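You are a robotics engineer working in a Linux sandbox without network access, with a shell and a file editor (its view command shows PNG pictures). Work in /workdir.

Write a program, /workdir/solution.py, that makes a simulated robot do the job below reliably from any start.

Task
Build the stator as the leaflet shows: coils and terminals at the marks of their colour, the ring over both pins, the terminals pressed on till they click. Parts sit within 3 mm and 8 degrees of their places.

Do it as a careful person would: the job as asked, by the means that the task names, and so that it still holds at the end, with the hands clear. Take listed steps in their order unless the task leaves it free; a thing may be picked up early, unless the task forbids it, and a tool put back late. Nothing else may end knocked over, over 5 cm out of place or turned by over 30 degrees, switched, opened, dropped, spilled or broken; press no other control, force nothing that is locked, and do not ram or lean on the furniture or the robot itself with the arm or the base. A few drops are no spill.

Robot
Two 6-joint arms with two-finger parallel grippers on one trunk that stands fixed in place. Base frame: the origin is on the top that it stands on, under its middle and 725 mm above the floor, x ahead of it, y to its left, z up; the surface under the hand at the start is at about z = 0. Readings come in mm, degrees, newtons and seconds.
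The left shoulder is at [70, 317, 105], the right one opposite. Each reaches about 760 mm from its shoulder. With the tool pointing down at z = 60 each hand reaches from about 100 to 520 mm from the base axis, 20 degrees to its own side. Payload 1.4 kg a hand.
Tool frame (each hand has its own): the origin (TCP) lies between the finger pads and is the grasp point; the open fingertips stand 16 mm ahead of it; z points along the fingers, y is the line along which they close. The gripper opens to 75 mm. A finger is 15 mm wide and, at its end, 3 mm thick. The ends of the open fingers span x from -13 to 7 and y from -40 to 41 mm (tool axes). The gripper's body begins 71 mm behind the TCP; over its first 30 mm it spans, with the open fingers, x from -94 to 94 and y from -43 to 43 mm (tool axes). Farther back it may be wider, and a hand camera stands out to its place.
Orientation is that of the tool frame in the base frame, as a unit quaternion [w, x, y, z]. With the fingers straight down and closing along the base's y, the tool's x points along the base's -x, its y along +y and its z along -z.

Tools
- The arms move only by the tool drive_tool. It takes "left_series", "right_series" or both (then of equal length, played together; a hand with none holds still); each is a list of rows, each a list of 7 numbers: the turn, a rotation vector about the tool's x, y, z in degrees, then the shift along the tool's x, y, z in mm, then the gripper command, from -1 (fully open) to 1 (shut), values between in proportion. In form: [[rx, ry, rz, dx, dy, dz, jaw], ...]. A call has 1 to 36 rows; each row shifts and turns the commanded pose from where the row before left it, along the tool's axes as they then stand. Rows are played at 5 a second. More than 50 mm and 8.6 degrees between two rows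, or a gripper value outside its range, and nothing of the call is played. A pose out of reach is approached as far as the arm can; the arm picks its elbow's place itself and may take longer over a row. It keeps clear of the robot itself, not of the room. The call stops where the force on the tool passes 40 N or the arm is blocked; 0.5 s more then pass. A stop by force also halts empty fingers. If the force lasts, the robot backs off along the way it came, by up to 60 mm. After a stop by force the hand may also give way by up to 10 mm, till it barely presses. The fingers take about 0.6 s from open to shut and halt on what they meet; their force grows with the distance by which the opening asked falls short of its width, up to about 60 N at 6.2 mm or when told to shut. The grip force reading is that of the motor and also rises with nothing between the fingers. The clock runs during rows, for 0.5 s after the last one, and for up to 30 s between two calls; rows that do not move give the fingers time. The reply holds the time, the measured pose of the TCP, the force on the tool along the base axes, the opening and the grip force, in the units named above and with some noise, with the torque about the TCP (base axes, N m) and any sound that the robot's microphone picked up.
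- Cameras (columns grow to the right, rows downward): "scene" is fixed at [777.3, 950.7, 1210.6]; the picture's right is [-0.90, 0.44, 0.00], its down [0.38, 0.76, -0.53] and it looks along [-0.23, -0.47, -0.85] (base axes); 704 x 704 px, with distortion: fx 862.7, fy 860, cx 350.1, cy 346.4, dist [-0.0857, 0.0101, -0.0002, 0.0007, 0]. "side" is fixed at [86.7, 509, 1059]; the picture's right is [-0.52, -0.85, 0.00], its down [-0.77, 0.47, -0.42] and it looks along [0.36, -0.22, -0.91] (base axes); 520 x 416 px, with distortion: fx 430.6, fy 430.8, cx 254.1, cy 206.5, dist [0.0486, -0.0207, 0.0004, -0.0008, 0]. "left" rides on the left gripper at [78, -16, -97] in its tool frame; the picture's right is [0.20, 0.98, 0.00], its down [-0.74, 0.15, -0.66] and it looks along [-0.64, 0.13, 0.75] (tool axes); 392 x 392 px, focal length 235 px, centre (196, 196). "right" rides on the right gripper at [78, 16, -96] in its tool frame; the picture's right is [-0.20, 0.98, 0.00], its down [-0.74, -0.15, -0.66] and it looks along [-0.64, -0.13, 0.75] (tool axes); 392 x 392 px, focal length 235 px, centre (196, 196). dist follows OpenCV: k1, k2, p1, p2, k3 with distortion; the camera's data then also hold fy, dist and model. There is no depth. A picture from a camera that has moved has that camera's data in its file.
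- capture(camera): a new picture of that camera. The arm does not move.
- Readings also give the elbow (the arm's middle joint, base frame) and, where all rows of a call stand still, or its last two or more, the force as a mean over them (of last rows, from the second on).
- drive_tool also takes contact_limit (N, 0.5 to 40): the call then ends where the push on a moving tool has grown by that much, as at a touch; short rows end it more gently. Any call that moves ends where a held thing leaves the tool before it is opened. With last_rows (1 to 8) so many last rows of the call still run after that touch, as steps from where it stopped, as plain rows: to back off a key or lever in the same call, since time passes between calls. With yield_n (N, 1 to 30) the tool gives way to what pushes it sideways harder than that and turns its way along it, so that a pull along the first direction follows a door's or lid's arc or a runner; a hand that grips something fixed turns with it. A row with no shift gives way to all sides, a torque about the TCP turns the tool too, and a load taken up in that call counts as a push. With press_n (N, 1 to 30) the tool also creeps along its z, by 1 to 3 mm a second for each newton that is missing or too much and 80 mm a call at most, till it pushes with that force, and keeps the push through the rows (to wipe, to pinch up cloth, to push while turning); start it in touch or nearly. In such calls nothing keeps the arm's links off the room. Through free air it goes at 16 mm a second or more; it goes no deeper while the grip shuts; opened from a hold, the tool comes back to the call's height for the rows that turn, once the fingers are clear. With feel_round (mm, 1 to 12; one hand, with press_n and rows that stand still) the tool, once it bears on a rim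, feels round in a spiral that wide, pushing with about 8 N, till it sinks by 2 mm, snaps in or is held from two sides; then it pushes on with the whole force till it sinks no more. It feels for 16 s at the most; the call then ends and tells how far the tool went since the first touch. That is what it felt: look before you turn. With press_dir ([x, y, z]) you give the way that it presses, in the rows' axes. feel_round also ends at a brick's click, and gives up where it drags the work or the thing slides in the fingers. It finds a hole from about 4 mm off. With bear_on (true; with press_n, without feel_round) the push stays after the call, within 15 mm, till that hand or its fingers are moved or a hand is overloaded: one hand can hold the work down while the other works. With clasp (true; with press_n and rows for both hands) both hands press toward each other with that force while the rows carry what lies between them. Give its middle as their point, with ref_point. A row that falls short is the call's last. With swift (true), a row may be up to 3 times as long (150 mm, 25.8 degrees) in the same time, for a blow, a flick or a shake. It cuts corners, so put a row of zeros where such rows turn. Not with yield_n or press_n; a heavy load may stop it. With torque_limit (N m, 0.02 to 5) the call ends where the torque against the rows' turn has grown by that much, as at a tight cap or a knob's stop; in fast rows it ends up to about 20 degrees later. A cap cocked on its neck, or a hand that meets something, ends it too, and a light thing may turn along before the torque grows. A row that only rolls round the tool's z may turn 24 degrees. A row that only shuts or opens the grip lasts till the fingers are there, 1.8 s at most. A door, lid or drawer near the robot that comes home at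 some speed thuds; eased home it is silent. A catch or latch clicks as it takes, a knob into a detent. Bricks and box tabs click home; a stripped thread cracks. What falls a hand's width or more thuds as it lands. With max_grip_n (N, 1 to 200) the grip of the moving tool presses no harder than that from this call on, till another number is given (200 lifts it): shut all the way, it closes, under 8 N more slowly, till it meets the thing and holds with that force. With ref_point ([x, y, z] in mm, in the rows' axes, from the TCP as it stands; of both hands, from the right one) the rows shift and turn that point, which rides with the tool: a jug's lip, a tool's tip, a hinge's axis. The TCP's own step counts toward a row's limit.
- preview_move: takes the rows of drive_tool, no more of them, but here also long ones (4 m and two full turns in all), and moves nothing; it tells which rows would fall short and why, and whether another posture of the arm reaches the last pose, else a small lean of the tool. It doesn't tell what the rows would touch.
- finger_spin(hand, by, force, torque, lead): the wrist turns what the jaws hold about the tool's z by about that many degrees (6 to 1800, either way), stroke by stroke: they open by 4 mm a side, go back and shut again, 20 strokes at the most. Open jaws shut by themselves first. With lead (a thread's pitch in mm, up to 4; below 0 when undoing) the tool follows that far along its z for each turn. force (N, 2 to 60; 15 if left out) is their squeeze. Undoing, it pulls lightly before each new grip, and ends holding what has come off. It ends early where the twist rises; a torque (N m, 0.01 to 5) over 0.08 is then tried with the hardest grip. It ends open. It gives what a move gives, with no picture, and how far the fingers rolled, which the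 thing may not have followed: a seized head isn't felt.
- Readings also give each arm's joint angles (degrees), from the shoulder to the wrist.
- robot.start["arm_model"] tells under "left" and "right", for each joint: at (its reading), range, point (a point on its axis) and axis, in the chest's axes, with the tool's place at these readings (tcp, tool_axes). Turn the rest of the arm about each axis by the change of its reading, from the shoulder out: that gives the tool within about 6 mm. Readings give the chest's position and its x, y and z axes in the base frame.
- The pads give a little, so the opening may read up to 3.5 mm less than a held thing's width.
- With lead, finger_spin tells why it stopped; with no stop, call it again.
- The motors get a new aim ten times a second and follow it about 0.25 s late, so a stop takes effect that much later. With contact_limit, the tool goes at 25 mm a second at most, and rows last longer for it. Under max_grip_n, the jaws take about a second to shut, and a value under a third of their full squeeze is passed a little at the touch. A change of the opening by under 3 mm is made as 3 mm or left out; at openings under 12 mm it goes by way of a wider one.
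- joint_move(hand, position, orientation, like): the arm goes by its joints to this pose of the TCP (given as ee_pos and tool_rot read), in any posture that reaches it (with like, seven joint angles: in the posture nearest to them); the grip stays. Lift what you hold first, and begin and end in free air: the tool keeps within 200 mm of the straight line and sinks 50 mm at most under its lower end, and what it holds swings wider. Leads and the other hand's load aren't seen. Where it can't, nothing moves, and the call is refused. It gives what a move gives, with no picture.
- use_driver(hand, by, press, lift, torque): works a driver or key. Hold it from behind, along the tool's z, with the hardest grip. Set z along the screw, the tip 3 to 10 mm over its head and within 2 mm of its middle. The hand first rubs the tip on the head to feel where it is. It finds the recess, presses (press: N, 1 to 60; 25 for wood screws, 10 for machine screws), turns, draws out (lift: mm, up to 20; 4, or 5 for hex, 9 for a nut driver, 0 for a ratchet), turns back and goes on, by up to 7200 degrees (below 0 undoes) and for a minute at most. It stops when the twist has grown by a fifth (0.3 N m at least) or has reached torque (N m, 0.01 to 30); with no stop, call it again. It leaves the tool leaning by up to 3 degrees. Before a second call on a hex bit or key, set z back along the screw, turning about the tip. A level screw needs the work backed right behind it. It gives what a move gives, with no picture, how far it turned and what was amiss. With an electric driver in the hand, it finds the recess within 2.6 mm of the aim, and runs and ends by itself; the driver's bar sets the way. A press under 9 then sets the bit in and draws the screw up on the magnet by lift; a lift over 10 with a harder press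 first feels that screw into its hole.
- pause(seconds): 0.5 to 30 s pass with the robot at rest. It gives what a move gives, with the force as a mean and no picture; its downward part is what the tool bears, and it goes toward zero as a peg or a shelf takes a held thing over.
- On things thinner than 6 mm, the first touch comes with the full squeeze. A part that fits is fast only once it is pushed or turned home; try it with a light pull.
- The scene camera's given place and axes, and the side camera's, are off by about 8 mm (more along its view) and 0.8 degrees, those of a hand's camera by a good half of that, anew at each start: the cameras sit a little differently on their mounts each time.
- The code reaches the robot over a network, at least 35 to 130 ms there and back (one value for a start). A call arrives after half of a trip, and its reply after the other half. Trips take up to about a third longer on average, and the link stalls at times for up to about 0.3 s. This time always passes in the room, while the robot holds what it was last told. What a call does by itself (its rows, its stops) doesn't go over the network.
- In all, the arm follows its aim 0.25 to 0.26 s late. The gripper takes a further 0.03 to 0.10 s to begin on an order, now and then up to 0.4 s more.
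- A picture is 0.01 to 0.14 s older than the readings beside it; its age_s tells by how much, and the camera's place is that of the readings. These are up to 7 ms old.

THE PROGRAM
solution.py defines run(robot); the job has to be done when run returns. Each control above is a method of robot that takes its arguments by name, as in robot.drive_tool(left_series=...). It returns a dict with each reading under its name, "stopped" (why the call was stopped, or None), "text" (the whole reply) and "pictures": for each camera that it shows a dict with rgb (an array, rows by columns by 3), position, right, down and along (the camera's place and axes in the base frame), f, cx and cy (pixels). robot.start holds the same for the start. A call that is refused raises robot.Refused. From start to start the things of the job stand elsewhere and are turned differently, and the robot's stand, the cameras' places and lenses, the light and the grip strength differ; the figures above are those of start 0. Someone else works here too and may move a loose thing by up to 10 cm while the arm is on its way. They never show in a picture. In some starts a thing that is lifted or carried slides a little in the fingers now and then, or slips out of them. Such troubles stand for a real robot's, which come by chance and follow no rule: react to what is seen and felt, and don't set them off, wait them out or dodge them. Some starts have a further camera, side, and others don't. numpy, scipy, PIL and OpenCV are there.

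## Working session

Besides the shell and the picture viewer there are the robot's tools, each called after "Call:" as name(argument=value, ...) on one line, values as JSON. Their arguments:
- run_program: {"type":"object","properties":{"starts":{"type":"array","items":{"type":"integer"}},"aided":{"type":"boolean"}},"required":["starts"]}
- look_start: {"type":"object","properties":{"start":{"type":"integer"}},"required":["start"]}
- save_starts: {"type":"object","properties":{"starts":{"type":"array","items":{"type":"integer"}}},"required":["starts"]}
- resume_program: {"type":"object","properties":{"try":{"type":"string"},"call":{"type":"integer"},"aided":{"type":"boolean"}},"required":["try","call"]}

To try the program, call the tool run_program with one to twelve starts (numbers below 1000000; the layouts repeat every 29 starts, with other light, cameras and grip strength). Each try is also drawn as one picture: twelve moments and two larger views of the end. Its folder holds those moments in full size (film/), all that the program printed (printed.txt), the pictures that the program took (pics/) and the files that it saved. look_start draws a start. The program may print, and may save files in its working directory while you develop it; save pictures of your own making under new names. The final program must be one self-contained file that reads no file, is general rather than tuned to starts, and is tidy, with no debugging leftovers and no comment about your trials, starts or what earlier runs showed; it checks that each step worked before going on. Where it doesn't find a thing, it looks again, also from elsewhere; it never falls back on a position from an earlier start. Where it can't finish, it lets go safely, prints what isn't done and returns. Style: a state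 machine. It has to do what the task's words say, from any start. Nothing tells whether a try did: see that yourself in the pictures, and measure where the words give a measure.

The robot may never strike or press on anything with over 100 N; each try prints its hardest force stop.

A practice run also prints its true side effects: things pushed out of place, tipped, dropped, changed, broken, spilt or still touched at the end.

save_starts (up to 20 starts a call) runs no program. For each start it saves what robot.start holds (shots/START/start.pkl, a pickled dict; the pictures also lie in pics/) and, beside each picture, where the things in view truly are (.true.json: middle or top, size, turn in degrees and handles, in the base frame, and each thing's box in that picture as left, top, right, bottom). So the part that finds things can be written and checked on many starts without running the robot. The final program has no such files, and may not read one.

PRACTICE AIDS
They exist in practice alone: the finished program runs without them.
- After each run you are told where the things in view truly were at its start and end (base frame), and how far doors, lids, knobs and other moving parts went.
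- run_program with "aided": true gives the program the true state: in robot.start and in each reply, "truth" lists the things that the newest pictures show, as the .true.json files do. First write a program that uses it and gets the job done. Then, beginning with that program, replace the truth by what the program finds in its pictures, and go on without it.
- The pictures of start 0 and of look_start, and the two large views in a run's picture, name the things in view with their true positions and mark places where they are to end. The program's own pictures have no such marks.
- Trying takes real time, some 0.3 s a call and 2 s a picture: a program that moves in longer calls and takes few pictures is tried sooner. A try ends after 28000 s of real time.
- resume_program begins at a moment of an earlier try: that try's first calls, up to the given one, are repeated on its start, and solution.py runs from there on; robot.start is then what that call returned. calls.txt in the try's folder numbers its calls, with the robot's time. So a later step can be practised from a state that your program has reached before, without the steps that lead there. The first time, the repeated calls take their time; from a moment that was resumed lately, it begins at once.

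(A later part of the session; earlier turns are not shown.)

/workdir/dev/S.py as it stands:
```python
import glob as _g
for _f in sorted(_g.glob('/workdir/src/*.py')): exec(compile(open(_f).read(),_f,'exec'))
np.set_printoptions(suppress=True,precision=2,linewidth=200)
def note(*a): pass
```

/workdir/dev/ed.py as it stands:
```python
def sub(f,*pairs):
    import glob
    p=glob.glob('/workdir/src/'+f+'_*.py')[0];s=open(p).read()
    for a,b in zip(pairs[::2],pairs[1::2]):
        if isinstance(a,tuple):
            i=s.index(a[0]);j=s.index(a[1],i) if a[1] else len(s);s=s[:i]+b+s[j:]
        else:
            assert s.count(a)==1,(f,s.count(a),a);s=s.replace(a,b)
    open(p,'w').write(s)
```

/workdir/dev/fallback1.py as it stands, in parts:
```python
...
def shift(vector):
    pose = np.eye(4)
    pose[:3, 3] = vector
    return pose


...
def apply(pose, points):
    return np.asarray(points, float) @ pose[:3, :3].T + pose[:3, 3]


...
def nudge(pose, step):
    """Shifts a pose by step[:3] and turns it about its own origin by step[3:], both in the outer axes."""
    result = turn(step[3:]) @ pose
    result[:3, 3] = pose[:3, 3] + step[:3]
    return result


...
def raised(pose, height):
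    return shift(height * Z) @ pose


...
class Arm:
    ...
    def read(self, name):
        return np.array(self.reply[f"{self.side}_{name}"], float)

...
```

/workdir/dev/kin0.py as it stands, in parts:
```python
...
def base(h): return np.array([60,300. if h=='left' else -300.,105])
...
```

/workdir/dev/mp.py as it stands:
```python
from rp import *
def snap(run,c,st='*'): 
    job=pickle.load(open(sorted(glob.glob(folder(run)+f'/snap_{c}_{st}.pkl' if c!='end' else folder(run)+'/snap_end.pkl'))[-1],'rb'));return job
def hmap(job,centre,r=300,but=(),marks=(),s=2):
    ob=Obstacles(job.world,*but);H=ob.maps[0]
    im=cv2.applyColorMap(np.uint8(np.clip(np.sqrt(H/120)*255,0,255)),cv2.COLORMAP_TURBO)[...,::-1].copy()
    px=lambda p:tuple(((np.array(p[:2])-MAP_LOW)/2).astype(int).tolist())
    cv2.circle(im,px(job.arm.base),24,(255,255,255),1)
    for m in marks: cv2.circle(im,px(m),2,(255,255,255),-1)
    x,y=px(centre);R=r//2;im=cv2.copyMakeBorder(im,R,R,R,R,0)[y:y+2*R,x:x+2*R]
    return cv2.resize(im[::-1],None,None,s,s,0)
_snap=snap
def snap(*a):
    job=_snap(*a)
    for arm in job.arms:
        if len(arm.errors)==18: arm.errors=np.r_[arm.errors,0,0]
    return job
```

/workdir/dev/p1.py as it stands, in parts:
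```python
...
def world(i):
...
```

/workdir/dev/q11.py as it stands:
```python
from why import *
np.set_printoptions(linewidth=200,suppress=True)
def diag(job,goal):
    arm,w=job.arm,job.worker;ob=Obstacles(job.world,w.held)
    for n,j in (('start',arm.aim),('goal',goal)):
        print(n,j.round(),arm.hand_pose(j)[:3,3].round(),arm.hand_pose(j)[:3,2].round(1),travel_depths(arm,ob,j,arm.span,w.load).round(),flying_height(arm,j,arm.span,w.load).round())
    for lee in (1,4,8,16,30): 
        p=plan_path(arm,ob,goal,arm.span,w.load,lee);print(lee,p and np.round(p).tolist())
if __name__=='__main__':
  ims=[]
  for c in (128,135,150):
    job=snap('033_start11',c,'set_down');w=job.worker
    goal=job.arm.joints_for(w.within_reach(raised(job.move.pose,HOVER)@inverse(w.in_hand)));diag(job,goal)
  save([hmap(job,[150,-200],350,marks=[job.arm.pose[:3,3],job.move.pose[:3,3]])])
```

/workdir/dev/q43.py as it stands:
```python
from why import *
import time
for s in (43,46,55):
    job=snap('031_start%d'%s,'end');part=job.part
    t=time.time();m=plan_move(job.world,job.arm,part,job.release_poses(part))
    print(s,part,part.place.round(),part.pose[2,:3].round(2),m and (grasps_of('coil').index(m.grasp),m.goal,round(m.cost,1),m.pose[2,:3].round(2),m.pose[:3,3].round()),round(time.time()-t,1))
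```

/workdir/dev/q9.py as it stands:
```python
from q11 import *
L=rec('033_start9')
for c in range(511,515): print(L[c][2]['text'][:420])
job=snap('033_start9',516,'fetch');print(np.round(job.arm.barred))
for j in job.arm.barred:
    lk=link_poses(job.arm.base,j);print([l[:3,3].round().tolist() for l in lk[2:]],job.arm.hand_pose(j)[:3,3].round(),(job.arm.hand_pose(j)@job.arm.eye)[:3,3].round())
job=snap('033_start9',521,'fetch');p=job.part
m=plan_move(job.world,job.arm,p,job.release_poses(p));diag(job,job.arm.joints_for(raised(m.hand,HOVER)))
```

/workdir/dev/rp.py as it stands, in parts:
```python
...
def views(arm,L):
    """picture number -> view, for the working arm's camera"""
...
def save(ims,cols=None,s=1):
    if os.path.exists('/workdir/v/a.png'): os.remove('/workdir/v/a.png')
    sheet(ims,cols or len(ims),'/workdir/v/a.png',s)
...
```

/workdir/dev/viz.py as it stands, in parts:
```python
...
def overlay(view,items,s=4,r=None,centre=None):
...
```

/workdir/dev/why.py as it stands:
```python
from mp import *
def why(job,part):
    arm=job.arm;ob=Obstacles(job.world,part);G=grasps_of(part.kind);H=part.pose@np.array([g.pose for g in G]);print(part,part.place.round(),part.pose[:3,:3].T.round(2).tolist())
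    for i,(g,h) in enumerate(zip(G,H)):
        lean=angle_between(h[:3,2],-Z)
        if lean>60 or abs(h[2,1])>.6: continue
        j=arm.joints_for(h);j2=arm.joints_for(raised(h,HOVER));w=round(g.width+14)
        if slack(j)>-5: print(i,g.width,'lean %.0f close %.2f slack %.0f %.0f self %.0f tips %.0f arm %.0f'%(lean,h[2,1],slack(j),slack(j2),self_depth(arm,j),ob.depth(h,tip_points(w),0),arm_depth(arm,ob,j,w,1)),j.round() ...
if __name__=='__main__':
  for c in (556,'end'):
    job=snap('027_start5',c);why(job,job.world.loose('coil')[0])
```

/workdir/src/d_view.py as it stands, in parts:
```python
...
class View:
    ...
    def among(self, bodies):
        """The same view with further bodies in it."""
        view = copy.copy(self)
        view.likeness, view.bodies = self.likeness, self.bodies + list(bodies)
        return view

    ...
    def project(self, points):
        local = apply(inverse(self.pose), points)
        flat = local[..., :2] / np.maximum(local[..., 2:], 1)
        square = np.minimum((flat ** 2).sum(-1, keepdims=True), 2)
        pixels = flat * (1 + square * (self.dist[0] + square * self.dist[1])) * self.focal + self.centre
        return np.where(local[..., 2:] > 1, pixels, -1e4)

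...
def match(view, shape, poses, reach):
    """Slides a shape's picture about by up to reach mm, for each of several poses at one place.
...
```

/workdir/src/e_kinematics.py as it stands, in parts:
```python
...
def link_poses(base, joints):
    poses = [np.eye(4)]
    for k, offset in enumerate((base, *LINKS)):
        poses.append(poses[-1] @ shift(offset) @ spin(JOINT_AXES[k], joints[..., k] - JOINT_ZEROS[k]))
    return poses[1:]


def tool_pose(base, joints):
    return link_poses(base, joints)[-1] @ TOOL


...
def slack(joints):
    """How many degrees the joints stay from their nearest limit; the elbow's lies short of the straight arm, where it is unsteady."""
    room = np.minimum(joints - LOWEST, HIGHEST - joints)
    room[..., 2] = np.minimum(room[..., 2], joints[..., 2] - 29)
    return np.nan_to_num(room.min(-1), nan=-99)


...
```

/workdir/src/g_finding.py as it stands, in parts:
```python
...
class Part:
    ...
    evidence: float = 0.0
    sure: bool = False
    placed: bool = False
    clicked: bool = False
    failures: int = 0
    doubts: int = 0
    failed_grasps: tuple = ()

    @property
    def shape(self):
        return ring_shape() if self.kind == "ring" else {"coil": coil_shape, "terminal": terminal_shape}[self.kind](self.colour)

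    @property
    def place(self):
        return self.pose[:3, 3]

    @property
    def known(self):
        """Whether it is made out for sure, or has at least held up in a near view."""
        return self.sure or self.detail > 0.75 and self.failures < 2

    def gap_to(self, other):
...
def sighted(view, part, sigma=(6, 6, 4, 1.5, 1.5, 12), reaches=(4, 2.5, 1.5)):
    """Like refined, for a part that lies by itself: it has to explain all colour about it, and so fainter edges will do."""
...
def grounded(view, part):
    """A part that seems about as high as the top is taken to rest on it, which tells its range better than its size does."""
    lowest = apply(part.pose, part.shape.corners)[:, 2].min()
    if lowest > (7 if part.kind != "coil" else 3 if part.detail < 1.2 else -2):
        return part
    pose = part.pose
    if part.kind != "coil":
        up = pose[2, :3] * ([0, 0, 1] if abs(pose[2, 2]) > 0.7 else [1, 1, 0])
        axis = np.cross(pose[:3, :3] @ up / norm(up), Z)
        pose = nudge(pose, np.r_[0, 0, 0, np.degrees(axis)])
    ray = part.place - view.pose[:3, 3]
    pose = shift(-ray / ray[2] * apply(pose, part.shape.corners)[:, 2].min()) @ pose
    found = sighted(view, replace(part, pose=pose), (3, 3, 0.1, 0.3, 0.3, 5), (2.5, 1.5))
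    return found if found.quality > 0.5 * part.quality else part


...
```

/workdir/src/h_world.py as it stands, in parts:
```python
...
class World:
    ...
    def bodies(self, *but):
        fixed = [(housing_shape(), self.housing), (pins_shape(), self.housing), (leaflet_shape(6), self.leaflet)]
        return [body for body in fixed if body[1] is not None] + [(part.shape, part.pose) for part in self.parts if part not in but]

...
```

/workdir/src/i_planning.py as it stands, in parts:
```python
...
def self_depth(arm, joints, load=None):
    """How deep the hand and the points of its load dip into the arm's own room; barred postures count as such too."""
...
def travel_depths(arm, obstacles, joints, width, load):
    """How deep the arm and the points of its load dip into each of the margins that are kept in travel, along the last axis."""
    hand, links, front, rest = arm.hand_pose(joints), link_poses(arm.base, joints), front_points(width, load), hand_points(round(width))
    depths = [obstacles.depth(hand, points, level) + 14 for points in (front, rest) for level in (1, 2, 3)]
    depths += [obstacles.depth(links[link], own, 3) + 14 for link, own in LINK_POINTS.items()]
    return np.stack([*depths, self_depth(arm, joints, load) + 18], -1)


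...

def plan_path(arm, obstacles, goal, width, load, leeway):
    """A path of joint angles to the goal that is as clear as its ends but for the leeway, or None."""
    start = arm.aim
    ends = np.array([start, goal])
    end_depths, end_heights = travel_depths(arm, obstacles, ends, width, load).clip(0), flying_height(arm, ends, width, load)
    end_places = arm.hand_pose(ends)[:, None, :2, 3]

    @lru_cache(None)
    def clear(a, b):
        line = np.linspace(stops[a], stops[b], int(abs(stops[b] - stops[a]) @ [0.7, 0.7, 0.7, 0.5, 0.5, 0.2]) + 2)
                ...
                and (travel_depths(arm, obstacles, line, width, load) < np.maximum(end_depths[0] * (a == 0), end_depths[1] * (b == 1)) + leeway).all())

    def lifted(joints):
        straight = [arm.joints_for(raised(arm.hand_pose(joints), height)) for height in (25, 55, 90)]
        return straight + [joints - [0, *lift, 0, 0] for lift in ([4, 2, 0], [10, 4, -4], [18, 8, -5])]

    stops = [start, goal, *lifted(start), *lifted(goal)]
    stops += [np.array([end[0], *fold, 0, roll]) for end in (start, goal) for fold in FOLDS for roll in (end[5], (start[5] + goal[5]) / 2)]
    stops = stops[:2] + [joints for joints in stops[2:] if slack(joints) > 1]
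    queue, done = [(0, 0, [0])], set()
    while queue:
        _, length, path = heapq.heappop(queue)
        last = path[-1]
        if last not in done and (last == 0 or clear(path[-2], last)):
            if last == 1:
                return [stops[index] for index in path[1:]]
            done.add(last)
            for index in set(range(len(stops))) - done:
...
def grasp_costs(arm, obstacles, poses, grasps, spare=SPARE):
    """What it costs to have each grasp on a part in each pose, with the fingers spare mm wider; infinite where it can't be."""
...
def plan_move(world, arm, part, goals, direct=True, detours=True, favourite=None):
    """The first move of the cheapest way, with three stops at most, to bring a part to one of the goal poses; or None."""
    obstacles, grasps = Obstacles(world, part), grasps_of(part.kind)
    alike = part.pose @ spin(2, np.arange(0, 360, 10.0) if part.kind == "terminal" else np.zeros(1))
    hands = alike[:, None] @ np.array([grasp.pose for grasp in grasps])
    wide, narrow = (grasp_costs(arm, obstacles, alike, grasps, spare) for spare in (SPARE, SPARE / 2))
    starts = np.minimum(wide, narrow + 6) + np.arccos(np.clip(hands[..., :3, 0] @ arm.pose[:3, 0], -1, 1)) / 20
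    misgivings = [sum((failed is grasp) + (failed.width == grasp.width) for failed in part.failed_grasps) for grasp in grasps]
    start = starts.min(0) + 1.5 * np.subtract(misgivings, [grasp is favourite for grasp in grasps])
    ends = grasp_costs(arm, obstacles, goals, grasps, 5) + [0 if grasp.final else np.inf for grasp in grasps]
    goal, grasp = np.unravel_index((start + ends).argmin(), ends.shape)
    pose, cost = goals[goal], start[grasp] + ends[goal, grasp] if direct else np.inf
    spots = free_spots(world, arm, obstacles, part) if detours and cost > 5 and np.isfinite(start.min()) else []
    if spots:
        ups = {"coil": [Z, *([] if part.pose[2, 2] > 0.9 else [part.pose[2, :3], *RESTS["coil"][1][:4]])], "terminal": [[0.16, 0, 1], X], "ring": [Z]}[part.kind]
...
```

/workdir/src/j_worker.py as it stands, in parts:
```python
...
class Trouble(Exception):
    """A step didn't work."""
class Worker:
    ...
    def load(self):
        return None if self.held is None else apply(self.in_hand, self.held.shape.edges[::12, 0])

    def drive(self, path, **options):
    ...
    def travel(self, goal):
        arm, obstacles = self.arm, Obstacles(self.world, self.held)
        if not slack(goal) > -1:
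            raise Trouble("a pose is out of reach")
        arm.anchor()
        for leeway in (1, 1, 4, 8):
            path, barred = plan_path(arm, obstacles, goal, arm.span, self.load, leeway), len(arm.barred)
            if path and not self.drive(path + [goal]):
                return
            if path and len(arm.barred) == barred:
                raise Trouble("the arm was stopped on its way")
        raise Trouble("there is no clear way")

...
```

```bash
cd /workdir/dev; python3 - <<'E'
from ed import sub
sub('i','''def plan_path(arm, obstacles, goal, width, load, leeway):
    """A path of joint angles to the goal that is as clear as its ends but for the leeway, or None."""''','''def plan_path(arm, obstacles, goal, width, load, leeway, swerves):
    """A path of joint angles to the goal that is as clear as its ends but for the leeway, or None.

    It leads by way of raised postures; each of the swerves shifts one of these, for a further posture.
    """''',
'''    stops = stops[:2] + [joints for joints in stops[2:] if slack(joints) > 1]
''','''    stops += [joints + swerve for joints, swerve in zip(itertools.cycle(stops[2:]), swerves)]
    stops = stops[:2] + [joints for joints in stops[2:] if slack(joints) > 1
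                         and (travel_depths(arm, obstacles, joints, width, load) < end_depths.min(0) + leeway).all()]
''')
sub('j','''        for leeway in (1, 1, 4, 8):
            path, barred = plan_path(arm, obstacles, goal, arm.span, self.load, leeway), len(arm.barred)
''','''        for leeway, count in ((1, 0), (1, 56), (4, 56), (8, 112)):
            swerves = self.chance.normal(0, [25, 6, 6, 10, 10, 25], (count, 6))
            path, barred = plan_path(arm, obstacles, goal, arm.span, self.load, leeway, swerves), len(arm.barred)
''')
s=open('q11.py').read()
s=s.replace('''    for lee in (1,4,8,16,30): 
        p=plan_path(arm,ob,goal,arm.span,w.load,lee);print(lee,p and np.round(p).tolist())''','''    import time
    for seed in range(5):
        t=time.time();p=plan_path(arm,ob,goal,arm.span,w.load,1,np.random.default_rng(seed).normal(0,[25,6,6,10,10,25],(56,6)));print(round(time.time()-t,1),p and np.round(p).astype(int).tolist())''').replace('(128,135,150)','(128,135)')
open('q11.py','w').write(s)
E
python3 q11.py; python3 q9.py | tail -7
cat > q10.py <<'E'
from why import *
import glob
np.set_printoptions(linewidth=200,suppress=True)
seen=set()
for f in sorted(glob.glob('/workdir/runs/0[23]*/snap_end.pkl')):
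    try: job=pickle.load(open(f,'rb'));arm=job.arm;B=arm.barred
    except Exception as e: continue
    arm.barred=[]
    for j in B:
        k=tuple(j.round())
        if k in seen: continue
        seen.add(k);h=tool_pose(arm.base,j);m=[1,np.sign(arm.base[1]),1]
        balls=apply(h,HAND_BALLS[:,:3]*m);mid,half=BODY_CORES[0]
        foot=(HAND_BALLS[:,3]-norm((abs(balls-(arm.base+mid*m)*[1,-1,1])-half).clip(0),axis=1)).max()
        post=(HAND_BALLS[:,3]-norm(balls[:,:2],axis=1));lk=link_poses(arm.base,j);fore=np.linspace(lk[2][:3,3],lk[3][:3,3],20)
        print(f.split('/')[-2],j.round(),h[:3,3].round(),'self %.0f foot %.0f post %.0f (%d z%.0f) fore %.0f'%(self_depth(arm,j),foot,post.max(),post.argmax(),balls[post.argmax(),2],norm(fore[:,:2],axis=1).min()))
E
python3 q10.py
```

```text
start [ 84. -32. 137.  43.   5.  19.] [ 86. -79.  97.] [-0.   0.5 -0.9] [ -25.  -16.  -15.  -87.  -70.  -54. -259. -209.   -9.] 39.0
goal [ 84.  11. 102.  36.   6.   3.] [ 95. 103.  90.] [-0.   0.5 -0.9] [ -18.  -18.  -18.  -47.  -47.  -47. -202. -206. -158.] 32.0
0.6 [[72, -47, 125, 42, -11, 38], [84, 11, 102, 36, 6, 3]]
0.4 [[84, -36, 135, 43, 5, 19], [69, -33, 131, 50, 5, 24], [84, 7, 100, 36, 6, 3], [84, 11, 102, 36, 6, 3]]
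0.2 [[76, -26, 125, 50, 15, 12], [84, 11, 102, 36, 6, 3]]
0.3 [[77, -33, 108, 58, 10, 14], [84, 11, 102, 36, 6, 3]]
0.3 [[76, -41, 131, 36, 9, 17], [84, 11, 102, 36, 6, 3]]
start [ 84. -29. 115.  62.   5.  20.] [ 86. -79. 187.] [-0.   0.5 -0.9] [-115. -106. -105. -177. -160. -144. -271. -299.  -51.] 129.0
goal [ 84.  11. 102.  36.   6.   3.] [ 95. 103.  90.] [-0.   0.5 -0.9] [ -18.  -18.  -18.  -47.  -47.  -47. -202. -206. -158.] 32.0
0.3 [[68, -10, 99, 70, 6, 22], [84, 11, 102, 36, 6, 3]]
0.2 [[69, -28, 107, 68, 5, 24], [84, 11, 102, 36, 6, 3]]
0.3 [[84, -33, 113, 62, 5, 20], [75, -20, 101, 68, 15, 12], [84, 11, 102, 36, 6, 3]]
0.4 [[72, -26, 113, 78, 16, 24], [84, 11, 102, 36, 6, 3]]
0.2 [[76, -38, 109, 56, 9, 17], [84, 11, 102, 36, 6, 3]]
start [ 73.  19.  78.  73.  25. -86.] [ 67.  96. 173.] [-0.4  0.2 -0.9] [-127. -121. -115. -146. -143. -140. -294. -271. -104.] 152.0
goal [85. 31. 79. 52.  6. 18.] [ 95. 128.  50.] [-0.1  0.3 -1. ] [ -20.  -20.   -8.  -42.  -39.  -32. -161. -172. -138.] 34.0
0.3 [[52, 18, 84, 79, -11, -43], [85, 31, 75, 57, 6, 18], [85, 31, 79, 52, 6, 18]]
0.2 [[56, 17, 78, 60, 2, -32], [85, 31, 79, 52, 6, 18]]
0.2 [[54, -1, 88, 70, 4, -66], [85, 31, 79, 52, 6, 18]]
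0.3 [[44, 22, 70, 63, -14, -5], [85, 31, 75, 57, 6, 18], [85, 31, 79, 52, 6, 18]]
0.2 [[57, 19, 81, 86, 9, -86], [85, 31, 79, 52, 6, 18]]
021_start7 [ 22. -29. 119.  89.   3.  62.] [ 185. -282.  154.] self -29 foot -409 post -201 (5 z223) fore 301
021_start7 [-23. -34. 123.  90.   2. -65.] [ 174. -298.  150.] self -17 foot -462 post -231 (0 z275) fore 257
021_start7 [ 15. -33. 122.  89.   3.  68.] [ 179. -302.  150.] self -19 foot -423 post -211 (5 z219) fore 305
021_start7 [ 21. -34. 123.  90.   3.  71.] [ 172. -294.  144.] self -11 foot -411 post -197 (5 z213) fore 302
021_start7 [-24. -34. 123.  90.   3. -64.] [ 174. -298.  151.] self -17 foot -464 post -232 (0 z276) fore 255
021_start7 [ 10. -28. 119.  88.   3.  65.] [ 189. -309.  152.] self -30 foot -436 post -229 (5 z221) fore 306
021_start7 [ 10. -29. 119.  89.   3.  65.] [ 188. -309.  154.] self -29 foot -436 post -228 (5 z223) fore 306
021_start7 [-23. -33. 123.  90.   3. -65.] [ 174. -297.  150.] self -17 foot -462 post -232 (0 z275) fore 257
021_start7 [-23. -33. 122.  90.   2. -65.] [ 174. -297.  150.] self -17 foot -462 post -232 (0 z275) fore 258
021_start7 [ 10. -29. 119.  88.   2.  65.] [ 189. -310.  153.] self -29 foot -436 post -229 (5 z221) fore 306
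024_start0 [ 49.  46.  82.  89. -37.  40.] [350. 446.  52.] self -128 foot -663 post -492 (1 z55) fore 500
025_start21 [-66. -19. 137.  78.  -9. -62.] [109. 219.  64.] self 9 foot -300 post -89 (5 z127) fore 190
025_start21 [-65. -20. 137.  77.  -9. -63.] [111. 220.  63.] self 10 foot -302 post -91 (5 z127) fore 194
025_start21 [-66. -18. 137.  77.  -9. -62.] [110. 220.  62.] self 11 foot -300 post -89 (5 z125) fore 191
025_start21 [-44.  -9. 113.  89.  -4. -36.] [174. 212. 137.] self -50 foot -328 post -148 (5 z194) fore 259
025_start21 [-62. -19. 135.  78.  -9. -59.] [118. 216.  72.] self 2 foot -300 post -93 (5 z136) fore 202
025_start21 [-64. -20. 136.  78.  -9. -56.] [110. 219.  69.] self 6 foot -300 post -90 (5 z132) fore 196
025_start21 [-59. -14. 134.  74.  -7. -31.] [113. 212.  64.] self 10 foot -289 post -97 (5 z120) fore 207
025_start21 [-66. -14. 135.  73.  -8. -33.] [102. 210.  61.] self 15 foot -281 post -81 (5 z116) fore 185
025_start21 [-63. -14. 136.  72.  -8. -36.] [110. 207.  57.] self 17 foot -282 post -86 (5 z115) fore 195
025_start21 [-61. -19. 136.  78.  -9. -60.] [119. 220.  68.] self 3 foot -303 post -97 (5 z132) fore 206
025_start21 [-70. -19. 135.  78.  -8. -59.] [106. 210.  70.] self 5 foot -294 post -79 (5 z134) fore 179
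025_start21 [-61. -19. 135.  78.  -9. -60.] [119. 220.  68.] self 3 foot -303 post -97 (5 z132) fore 206
025_start21 [-66. -14. 133.  72.  -8. -40.] [115. 192.  63.] self 5 foot -271 post -75 (5 z125) fore 185
025_start21 [-70. -19. 136.  78.  -9. -59.] [104. 213.  67.] self 8 foot -295 post -81 (5 z130) fore 179
025_start21 [-61. -19. 136.  78.  -9. -59.] [117. 221.  67.] self 5 foot -303 post -96 (5 z130) fore 204
025_start21 [-62. -19. 136.  78.  -9. -59.] [116. 221.  67.] self 5 foot -303 post -96 (5 z130) fore 204
025_start21 [-60. -23. 135.  79. -12. -61.] [112. 216.  77.] self 5 foot -307 post -95 (5 z145) fore 212
025_start21 [-55. -21. 134.  79. -13. -58.] [118. 219.  75.] self 1 foot -308 post -103 (5 z142) fore 225
025_start21 [-11. -19. 117.  89. -19. -40.] [175. 248. 144.] self -36 foot -409 post -217 (5 z212) fore 306
025_start21 [-66. -20. 137.  77.  -9. -63.] [110. 219.  63.] self 10 foot -301 post -90 (5 z127) fore 192
025_start21 [-63. -19. 137.  77.  -9. -57.] [113. 221.  64.] self 9 foot -301 post -94 (5 z127) fore 200
025_start21 [-69. -20. 140.  76. -10. -66.] [101. 223.  52.] self 21 foot -304 post -89 (5 z116) fore 184
025_start21 [-65. -19. 138.  77.  -9. -63.] [111. 220.  60.] self 12 foot -301 post -92 (5 z124) fore 195
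025_start5 [ 85. -29. 138.  66.   1.  38.] [  97. -177.   70.] self 7 foot -275 post -53 (5 z139) fore 175
025_start5 [ 90. -21. 135.  70.  -4.  29.] [  93. -178.   72.] self 6 foot -265 post -41 (5 z133) fore 138
025_start5 [ 76. -37. 141.  65.   8.  45.] [ 101. -179.   71.] self 8 foot -289 post -68 (5 z147) fore 211
025_start5 [ 95. -10. 131.  73.  -8.  24.] [  91. -178.   69.] self 8 foot -252 post -30 (5 z118) fore 96
025_start7 [  58.  -43.  143.   72.    9. -109.] [  78. -147.   88.] self 9 foot -308 post -55 (0 z223) fore 246
025_start7 [  4. -14. 118.  89.  18. -60.] [ 191. -203.  150.] self -59 foot -405 post -201 (0 z292) fore 303
027_start21 [-124.   -8.   99.   83.   -0.  104.] [-126.  106.  182.] self -133 foot -299 post -16 (5 z247) fore 130
027_start21 [-124.  -15.   93.   76.    0.   83.] [-135.   93.  248.] self -171 foot -329 post -13 (5 z310) fore 156
027_start5 [101. -37. 147.  38. -12.  -7.] [ 52. -95.  66.] self 3 foot -230 post 4 (5 z150) fore 193
027_start5 [104. -38. 148.  36. -15.  -3.] [ 49. -92.  66.] self 7 foot -232 post 7 (5 z149) fore 197
027_start5 [101. -36. 147.  38. -12.  -7.] [ 52. -95.  64.] self 3 foot -230 post 4 (5 z148) fore 192
027_start7 [ 81.  35.  49.  48. -13.  91.] [227. 257. 255.] self -247 foot -163 post -175 (5 z290) fore 105
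029_start2 [-56. -45. 149.  42. -33. -39.] [108. 109.  80.] self -5 foot -268 post -61 (5 z164) fore 253
029_start2 [-49. -39. 147.  42. -28. -32.] [141. 119.  73.] self -2 foot -273 post -89 (5 z157) fore 255
029_start5 [ 85.  42.  41.  83.   0. -63.] [ 61. 173. 156.] self -176 foot -78 post -73 (0 z269) fore 86
029_start5 [ 85.  52.  45.  79.   0. -63.] [ 62. 178.  59.] self -188 foot 21 post -98 (0 z180) fore 86
029_start5 [ 85.  41.  40.  82.   0. -63.] [ 62. 179. 167.] self -178 foot -90 post -74 (0 z278) fore 86
029_start5 [ 77.  45.  58.  75.   7. -86.] [ 98. 168.  64.] self -198 foot -4 post -99 (3 z122) fore 124
029_start5 [ 81.  46.  55.  75.   1. -89.] [ 87. 182.  60.] self -197 foot 10 post -100 (3 z117) fore 105
030_start37 [ 29.  10. 101.  89.   2.  52.] [258. 376. 115.] self -97 foot -564 post -378 (0 z239) fore 352
032_start33 [-31.  28.  81.  89.  -8.  24.] [ 286. -482.  103.] self -76 foot -661 post -470 (0 z244) fore 416
033_start9 [  85.   44.   60.   74.    1. -100.] [ 57. 175.  60.] self -198 foot 23 post -79 (3 z118) fore 87
```

```bash
cd /workdir/dev; python3 - <<'E'
from ed import sub
sub('j',('            path, barred = plan_path','        raise Trouble("there is no clear way")'),'''            path = plan_path(arm, obstacles, goal, arm.span, self.load, leeway, swerves)
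            stopped = self.drive(path + [goal]) if path else BARRED
            if not stopped:
                return
            if stopped != BARRED:
                raise Trouble("the arm was stopped on its way")
        arm.bar(goal)
''')
sub('f','''            self.barred.append(aims[int(short[1])])
            return "a posture is barred"
''','''            self.bar(aims[int(short[1])])
            return BARRED
''','''    def anchor(self):''','''    def bar(self, joints):
        """Keeps plans away from a posture for a while."""
        self.barred = [joints, *(other for other in self.barred[:15] if norm(other - joints) > 1)]

    def anchor(self):''',
'''0.25, 0.4]
''','''0.25, 0.4]
BARRED = "a posture is barred"
''')
sub('i','''cores of its foot, shoulder and upper arm
# (middle and half size in their own frames).''','''cores of both feet and of the arm's
# shoulder and upper arm (middle and half size in their own frames).''',
'np.array([[[1, -1, -94], [4, 73, 31]], [[4,','np.array([[[1, 0, -94], [4, 74, 31]]] * 2 + [[[4,',
'zip((shift(arm.base), *links), BODY_CORES)','zip((shift(arm.base * [1, -1, 1]), shift(arm.base), *links), BODY_CORES)',
'''dip into the arm's own room''','''dip into the robot's own room''')
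E
./lg 033_start19 540 720 'settle|] housing|opened|lifted|lower|raked|recover|STATE fetch' | cut -c1-200 | head -70
```

```text
[543 736s p106] shut 14.00 51.7 [-0.3 -0.7  1.2]
[546 738s p107] hold 49.44 [ 0.4 -0.1  0.2 -0.  -1.8 -0. ] 14.00
[546 738s p107] in hand [ 1.3 -0.1  0.6 -0.  -1.8 -0. ]
[546 738s p107] STATE set_down
[550 745s p108] hold 54.30 [-0.1 -0.2  0.1  0.  -0.1 -0.2] 14.00
[553 749s p108] STOPPED row 5 (right hand) [4.1 0.8 0.4]
[553 749s p108]   down True [ 0.5  0.4 -0.3  0.  -0.6  0.2]
[558 754s p109] take red terminal [458.4 -98.8   7.6] [ 1. -0.  0.] -175.49 64.22 0.31 grasp 4 None 7.39 [  -0.6   -4.9   -3.7  -12.2   69.9 -163.5]
[562 762s p110] take red terminal [458.7 -98.4   5. ] [ 1. -0.  0.] 152.19 44.05 0.63 grasp 14 None 11.31 [ -1.5   9.3   0.7 -44.5  -8.5  -1.4]
[565 766s p111] STATE make_room
[565 766s p111] PRINT Trouble: there is no way to take the red terminal.
[570 775s p112] take red terminal [ 458.7 -100.2    7.6] [ 1. -0. -0.] -169.86 36.47 0.61 grasp 4 None 7.41 [ 11.7  16.1 -72.1   6.7 -97.2 142.8]
[573 782s p113] take red terminal [457.9 -97.4   4.4] [ 1. -0.  0.] 145.83 47.13 0.79 grasp 14 None 11.31 [ -2.3  11.8   0.  -44.8  -8.1   0. ]
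[576 786s p114] take red terminal [ 458.6 -101.4    7.6] [ 1. -0. -0.] -167.04 27.78 0.73 grasp 4 None 7.31 [  2.6 -12.9  -0.1  44.7   8.8   1.8]
[579 790s p115] take red terminal [458.9 -98.5   4.9] [ 1. -0.  0.] 153.46 48.65 0.79 grasp 14 None 11.31 [ -1.6  11.8   0.5 -44.6  -8.7  -2.2]
[582 794s p116] take red terminal [ 459.1 -102.2    7.6] [ 1. -0. -0.] -164.71 23.91 0.78 grasp 4 None 7.31 [  1.7 -12.6  -0.6  44.7   8.   -1. ]
[585 798s p117] take red terminal [458.6 -98.5   4.7] [ 1. -0.  0.] 109.72 38.38 0.82 grasp 14 None 11.31 [ -1.9  12.7   0.3 -44.8  -7.6   1.3]
[588 802s p118] PRINT Trouble: the red terminal can't be made out.
[593 806s p119] take red terminal [ 459.5 -101.9    7.6] [ 1. -0. -0.] -168.73 30.98 0.74 grasp 4 None 7.31 [  2.   -3.4 -37.8  44.2   8.6  -0.6]
[596 810s p120] take red terminal [458.7 -98.3   5.2] [ 1. -0.  0.] 102.43 51.42 0.73 grasp 14 None 11.31 [ -2.4  12.6   0.8 -44.6  -8.2  -0.6]
[599 814s p121] take red terminal [ 459.2 -101.3    7.6] [ 1. -0. -0.] -164.31 31.15 0.72 grasp 4 None 7.31 [  2.3 -11.9  -0.8  44.6   8.5   1.4]
[602 818s p122] take red terminal [458.7 -98.9   4.5] [ 1. -0.  0.] 110.91 49.55 0.81 grasp 14 None 11.31 [ -2.3  11.3   0.1 -44.5  -8.5  -1.5]
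[605 822s p123] take red terminal [ 458.7 -101.4    7.6] [ 1. -0.  0.] -170.57 28.31 0.76 grasp 4 None 7.31 [  1.5 -11.5  -0.2  44.7   7.6  -0.4]
[608 826s p124] take red terminal [458.9 -98.4   4.7] [ 1. -0.  0.] 117.24 43.01 0.85 grasp 14 None 11.31 [ -1.3  12.    0.4 -44.8  -7.7   0.5]
[611 830s p125] PRINT Trouble: the red terminal can't be made out.
[616 834s p126] take red terminal [ 459.7 -101.3    7.6] [ 1. -0.  0.] -173.00 34.24 0.69 grasp 4 None 7.31 [  2.1  -3.4 -37.8  44.    9.4   1.1]
[619 838s p127] take red terminal [458.4 -98.1   5.1] [ 1. -0.  0.] 117.23 43.99 0.70 grasp 14 None 11.31 [ -3.3  12.2   0.7 -44.4  -9.2  -2.2]
[622 842s p128] take red terminal [ 458.3 -100.6    7.6] [ 1. -0.  0.] -177.56 25.28 0.72 grasp 4 None 7.31 [  1.3 -11.5  -0.7  44.7   7.6  -1.4]
[625 846s p129] take red terminal [458.3 -97.9   4.7] [ 1. -0.  0.] 105.63 37.18 0.82 grasp 14 None 11.31 [ -1.4  11.7   0.3 -44.9  -7.6   1.4]
[628 850s p130] STATE make_room
[628 850s p130] PRINT Trouble: there is no way to take the red terminal.
[633 855s p131] take red terminal [458.4 -99.6   7.6] [ 1. -0.  0.] -172.81 35.61 0.70 grasp 4 None 7.33 [ 35.7 -13.2 -70.5  58.1  36.8 -21.5]
[636 860s p132] take red terminal [458.4 -97.5   4.8] [ 1. -0.  0.] 138.51 45.24 0.81 grasp 14 None 11.31 [ -1.6  11.1   0.4 -44.6  -8.    0. ]
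[639 864s p133] take red terminal [ 459.  -100.6    7.6] [ 1. -0. -0.] -168.40 28.13 0.69 grasp 4 None 7.31 [  2.4 -12.1  -0.5  44.5   8.4   1.1]
[642 868s p134] take red terminal [458.8 -98.2   5.6] [ 1. -0.  0.] 149.36 49.28 0.72 grasp 9 None 10.42 [  -0.5    3.2   -1.4   20.7 -113.   137.5]
[645 875s p135] take red terminal [ 458.3 -100.4    7.6] [ 1. -0.  0.] -171.26 41.31 0.71 grasp 4 None 7.42 [  -0.3   -2.9    1.4   19.9 -113.6  138.1]
[648 882s p136] take red terminal [457.8 -96.6   5. ] [ 1. -0.  0.] 123.80 40.22 0.76 grasp 14 None 11.31 [ -2.   12.8   0.6 -44.7  -8.2   0.3]
[651 886s p137] PRINT Trouble: the red terminal can't be made out.
[656 891s p138] take red terminal [ 459.9 -101.6    7.6] [ 1. -0.  0.] -170.13 34.69 0.70 grasp 4 None 7.32 [ -1.1  -4.5 -37.8  41.2  19.5 -29.8]
[659 895s p139] take red terminal [458.5 -98.3   4.9] [ 1. -0.  0.] 128.71 51.92 0.76 grasp 14 None 11.31 [ -2.9  12.2   0.5 -44.8  -7.9   0.1]
[662 899s p140] take red terminal [ 459.5 -101.9    7.6] [ 1. -0. -0.] -167.79 31.10 0.75 grasp 4 None 7.31 [  2.8 -12.5  -0.6  44.7   8.4   1.4]
[665 903s p141] take red terminal [458.5 -97.6   5.4] [ 1. -0.  0.] 155.84 47.84 0.73 grasp 9 None 10.42 [  -1.3    5.1   -1.6   21.1 -113.   137.4]
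[668 910s p142] take red terminal [ 458.3 -100.     7.6] [ 1. -0.  0.] -172.87 47.49 0.68 grasp 9 None 5.79 [-0.3 -2.5  2.2  0.2  0.1 -1. ]
[668 910s p142] STATE pick_up
[674 918s p142] shut 13.60 52.1 [ 1.4 -0.9  0.2]
[677 920s p143] hold 40.79 [ 0.6 -0.1  0.1 -0.  -0.4  0. ] 13.60
[677 920s p143] in hand [ 1.  -0.1 -0.7 -0.  -0.4  0. ]
[677 920s p143] STATE set_down
[681 927s p144] hold 40.94 [-0.1  0.1  0.1  0.  -0.2 -0. ] 13.60
[685 931s p144] STOPPED row 5 (right hand) [ 0.6 -0.2 -0.4]
[685 931s p144]   down True [-0.1  1.3  2.4  0.4 -0.  -0. ]
[690 936s p145] take red terminal [149.9  53.4  14. ] [0. 0. 1.] 0.16 66.92 0.80 grasp 0 0 0.54 [  5.8   8.2  -1.4 -39.2  22.6   0.1]
[694 940s p146] take red terminal [148.5  51.7  14. ] [0. 0. 1.] -2.05 37.95 0.71 grasp 0 0 -1.00 [-1.4 -1.7 -0.   0.1 -0.1 -2.2]
[694 940s p146] STATE pick_up
[700 948s p146] shut 13.60 51.8 [0.5 0.7 1.5]
[703 950s p147] hold 35.69 [ 0.3 -0.1  0.1  0.  -0.5  0. ] 13.60
[703 950s p147] in hand [ 0.3 -0.1 -0.6  0.  -0.5  0. ]
[703 950s p147] STATE fit_terminal
[707 955s p148] hold 39.91 [0.2 0.  0.1 0.  0.7 0. ] 13.60
[707 955s p148] ring 343.88 345.82 [-0.   0.2  0.4  0.2  0.1 -0.1]
[710 959s p149] hold 21.07 [-0.   0.   0.   0.   0.1 -0. ] 13.60
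[710 959s p149] ring 356.43 356.20 [ 0.   0.2  0.3  0.2 -0.  -0.2]
[710 959s p149] lined up [-0.   0.2 17.1  0.1  0.1  0.1]
[712 962s p149] STOPPED row 5 (right hand) [-1.1 -0.2  0. ]
[712 962s p149] in [-0.8  1.  10.8 -0.3  0.  -0.1]
[713 964s p149]   bearing 120.66 [1.1 1.1 5.1]
[713 964s p149] leant [-0.3 -0.2  9.5 -0.7 -0.2 -0.3]
[717 970s p150] hold 18.01 [-0.1  0.2  0.1 -0.1  0.1 -0. ] 13.60
[717 970s p150] ring 322.29 327.12 [ 0.1  0.2  0.4 -0.1  0.2 -0.2]
[717 970s p150] lined up [ 0.6  0.  15.4  0.1 -0.2 -0. ]
```

```bash
cd /workdir/dev; cat > q19.py <<'E'
from why import *
import S
L=rec('033_start19');job=snap('033_start19',570-5+2,'fetch') if 0 else snap('033_start19',558,'fetch');V=views(job.arm,L);part=job.part
ims=[]
for p in (113,114,115,142):
    v=V[p].among(job.world.bodies(part))
    poses=[nudge(part.pose,np.array([0,0,0,0,0,y])) for y in (0,-8,8)]
    f=sighted(v,replace(part,pose=match(v,part.shape,poses,12)[0][1]))
    g=grounded(v,f)
    pose=f.pose;up=pose[2,:3]*[1,1,0];axis=np.cross(pose[:3,:3]@up/norm(up),Z);pose=nudge(pose,np.r_[0,0,0,np.degrees(axis)]);ray=f.place-v.pose[:3,3]
    pose=shift(-ray/ray[2]*apply(pose,part.shape.corners)[:,2].min())@pose
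    h=sighted(v,replace(part,pose=pose),(3,3,.1,.3,.3,5),(2.5,1.5))
    print(p,'free',f.place.round(1),f.pose[:3,2].round(2),round(f.quality),round(f.detail,2),'forced',h.place.round(1),round(h.quality),'->',g.place.round(1),'ray',(ray/norm(ray)).round(2))
    x,y=v.project(f.place).round().astype(int);r=45
    for q in (f,h):
        o=np.pad(np.array(overlay(v,[(q.shape,q.pose)],4)),((4*r,4*r),(4*r,4*r),(0,0)))[4*y:4*y+8*r,4*x:4*x+8*r];ims.append(o)
save(ims,4)
E
python3 q19.py
```

```text
113 free [457.9 -97.3   4.4] [ 0.18 -0.98  0.01] 47 1.78 forced [ 458.9 -104.1    7.6] 13 -> [457.9 -97.3   4.4] ray [-0.06  0.9  -0.43]
114 free [458.7 -98.5   3.2] [ 0.18 -0.98  0.01] 50 1.56 forced [ 458.6 -101.4    7.6] 27 -> [ 458.6 -101.4    7.6] ray [ 0.02  0.46 -0.89]
115 free [458.9 -98.6   4.9] [ 0.18 -0.98  0.01] 48 1.79 forced [ 459.7 -104.4    7.6] 17 -> [458.9 -98.6   4.9] ray [-0.07  0.9  -0.42]
142 free [ 458.  -100.     4.4] [ 0.17 -0.98  0.  ] 54 1.47 forced [ 458.3 -100.1    7.6] 46 -> [ 458.3 -100.1    7.6] ray [-0.1  -0.03 -0.99]
```

View /workdir/v/a.png

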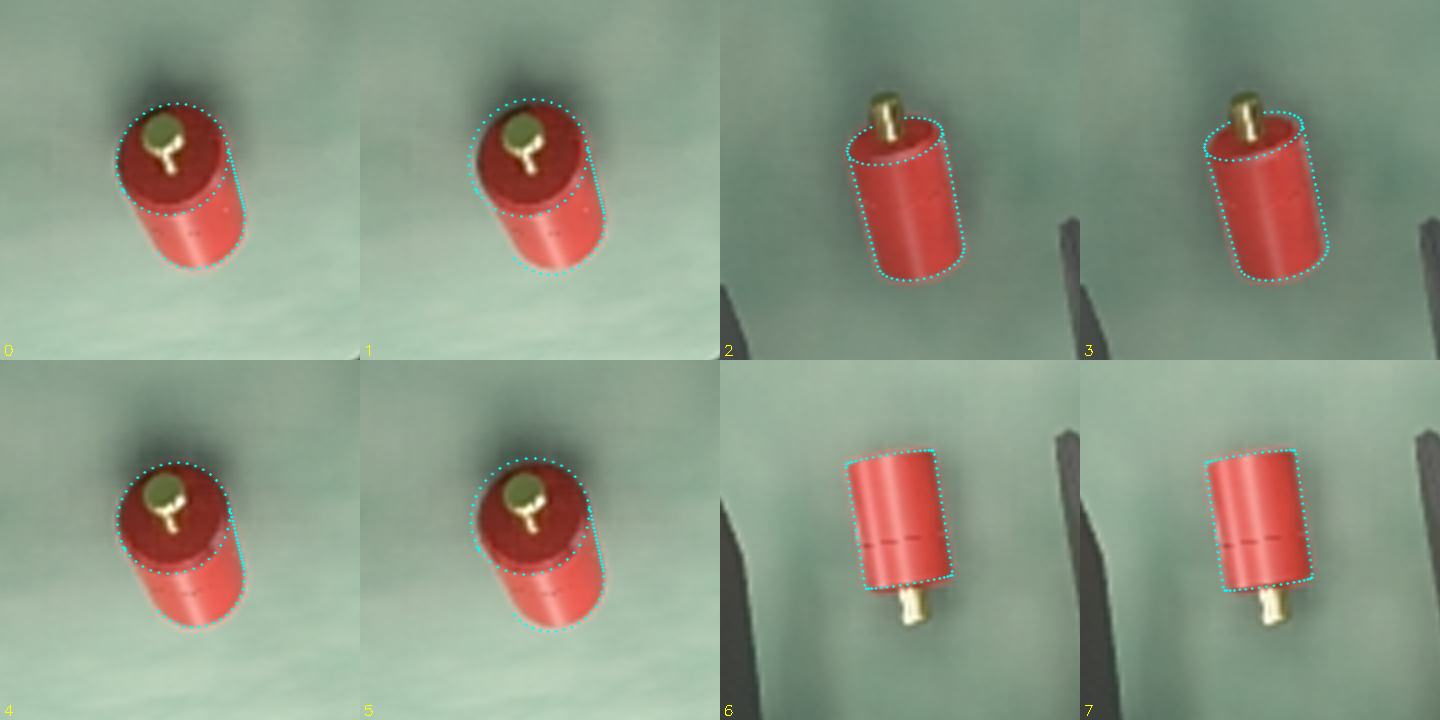

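```bash
cd /workdir/dev; python3 - <<'E'
from ed import sub
sub('i','''    wide, narrow = (grasp_costs(arm, obstacles, alike, grasps, spare) for spare in (SPARE, SPARE / 2))
''','''    on_top = raised(alike, max(0, -part.lowest))
    wide, narrow = (grasp_costs(arm, obstacles, on_top, grasps, spare) for spare in (SPARE, SPARE / 2))
''')
sub('g','''    @property
    def known(self):''','''    @property
    def lowest(self):
        return apply(self.pose, self.shape.corners)[:, 2].min()

    @property
    def known(self):''',
'''    lowest = apply(part.pose, part.shape.corners)[:, 2].min()
    if lowest > (7''','''    if part.lowest > (7''')
E
python3 q43.py; python3 q9.py | tail -3; cd ..
```

```text
43 blue coil [299.  93.  18.] [-1.   -0.    0.01] (127, None, np.float64(15.0), array([0., 0., 1.]), array([292., 396.,  26.])) 1.2
46 red coil [ 294. -442.   22.] [0.35 0.88 0.33] (147, None, np.float64(27.5), array([ 0.26,  0.97, -0.  ]), array([ 100., -620.,   13.])) 0.9
55 yellow coil [200.  51.  32.] [-0.41 -0.21 -0.89] (101, None, np.float64(24.4), array([ 0.26, -0.97, -0.  ]), array([260., 316.,  13.])) 0.9
0.2 [[54, -1, 88, 70, 4, -73], [84, 17, 104, 29, 4, 4]]
0.3 [[43, 7, 94, 40, -16, -19], [84, 13, 102, 29, 4, 4], [84, 17, 104, 29, 4, 4]]
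0.3 [[65, 9, 72, 67, 29, -89], [66, 11, 89, 35, 2, 1], [84, 17, 104, 29, 4, 4]]
```

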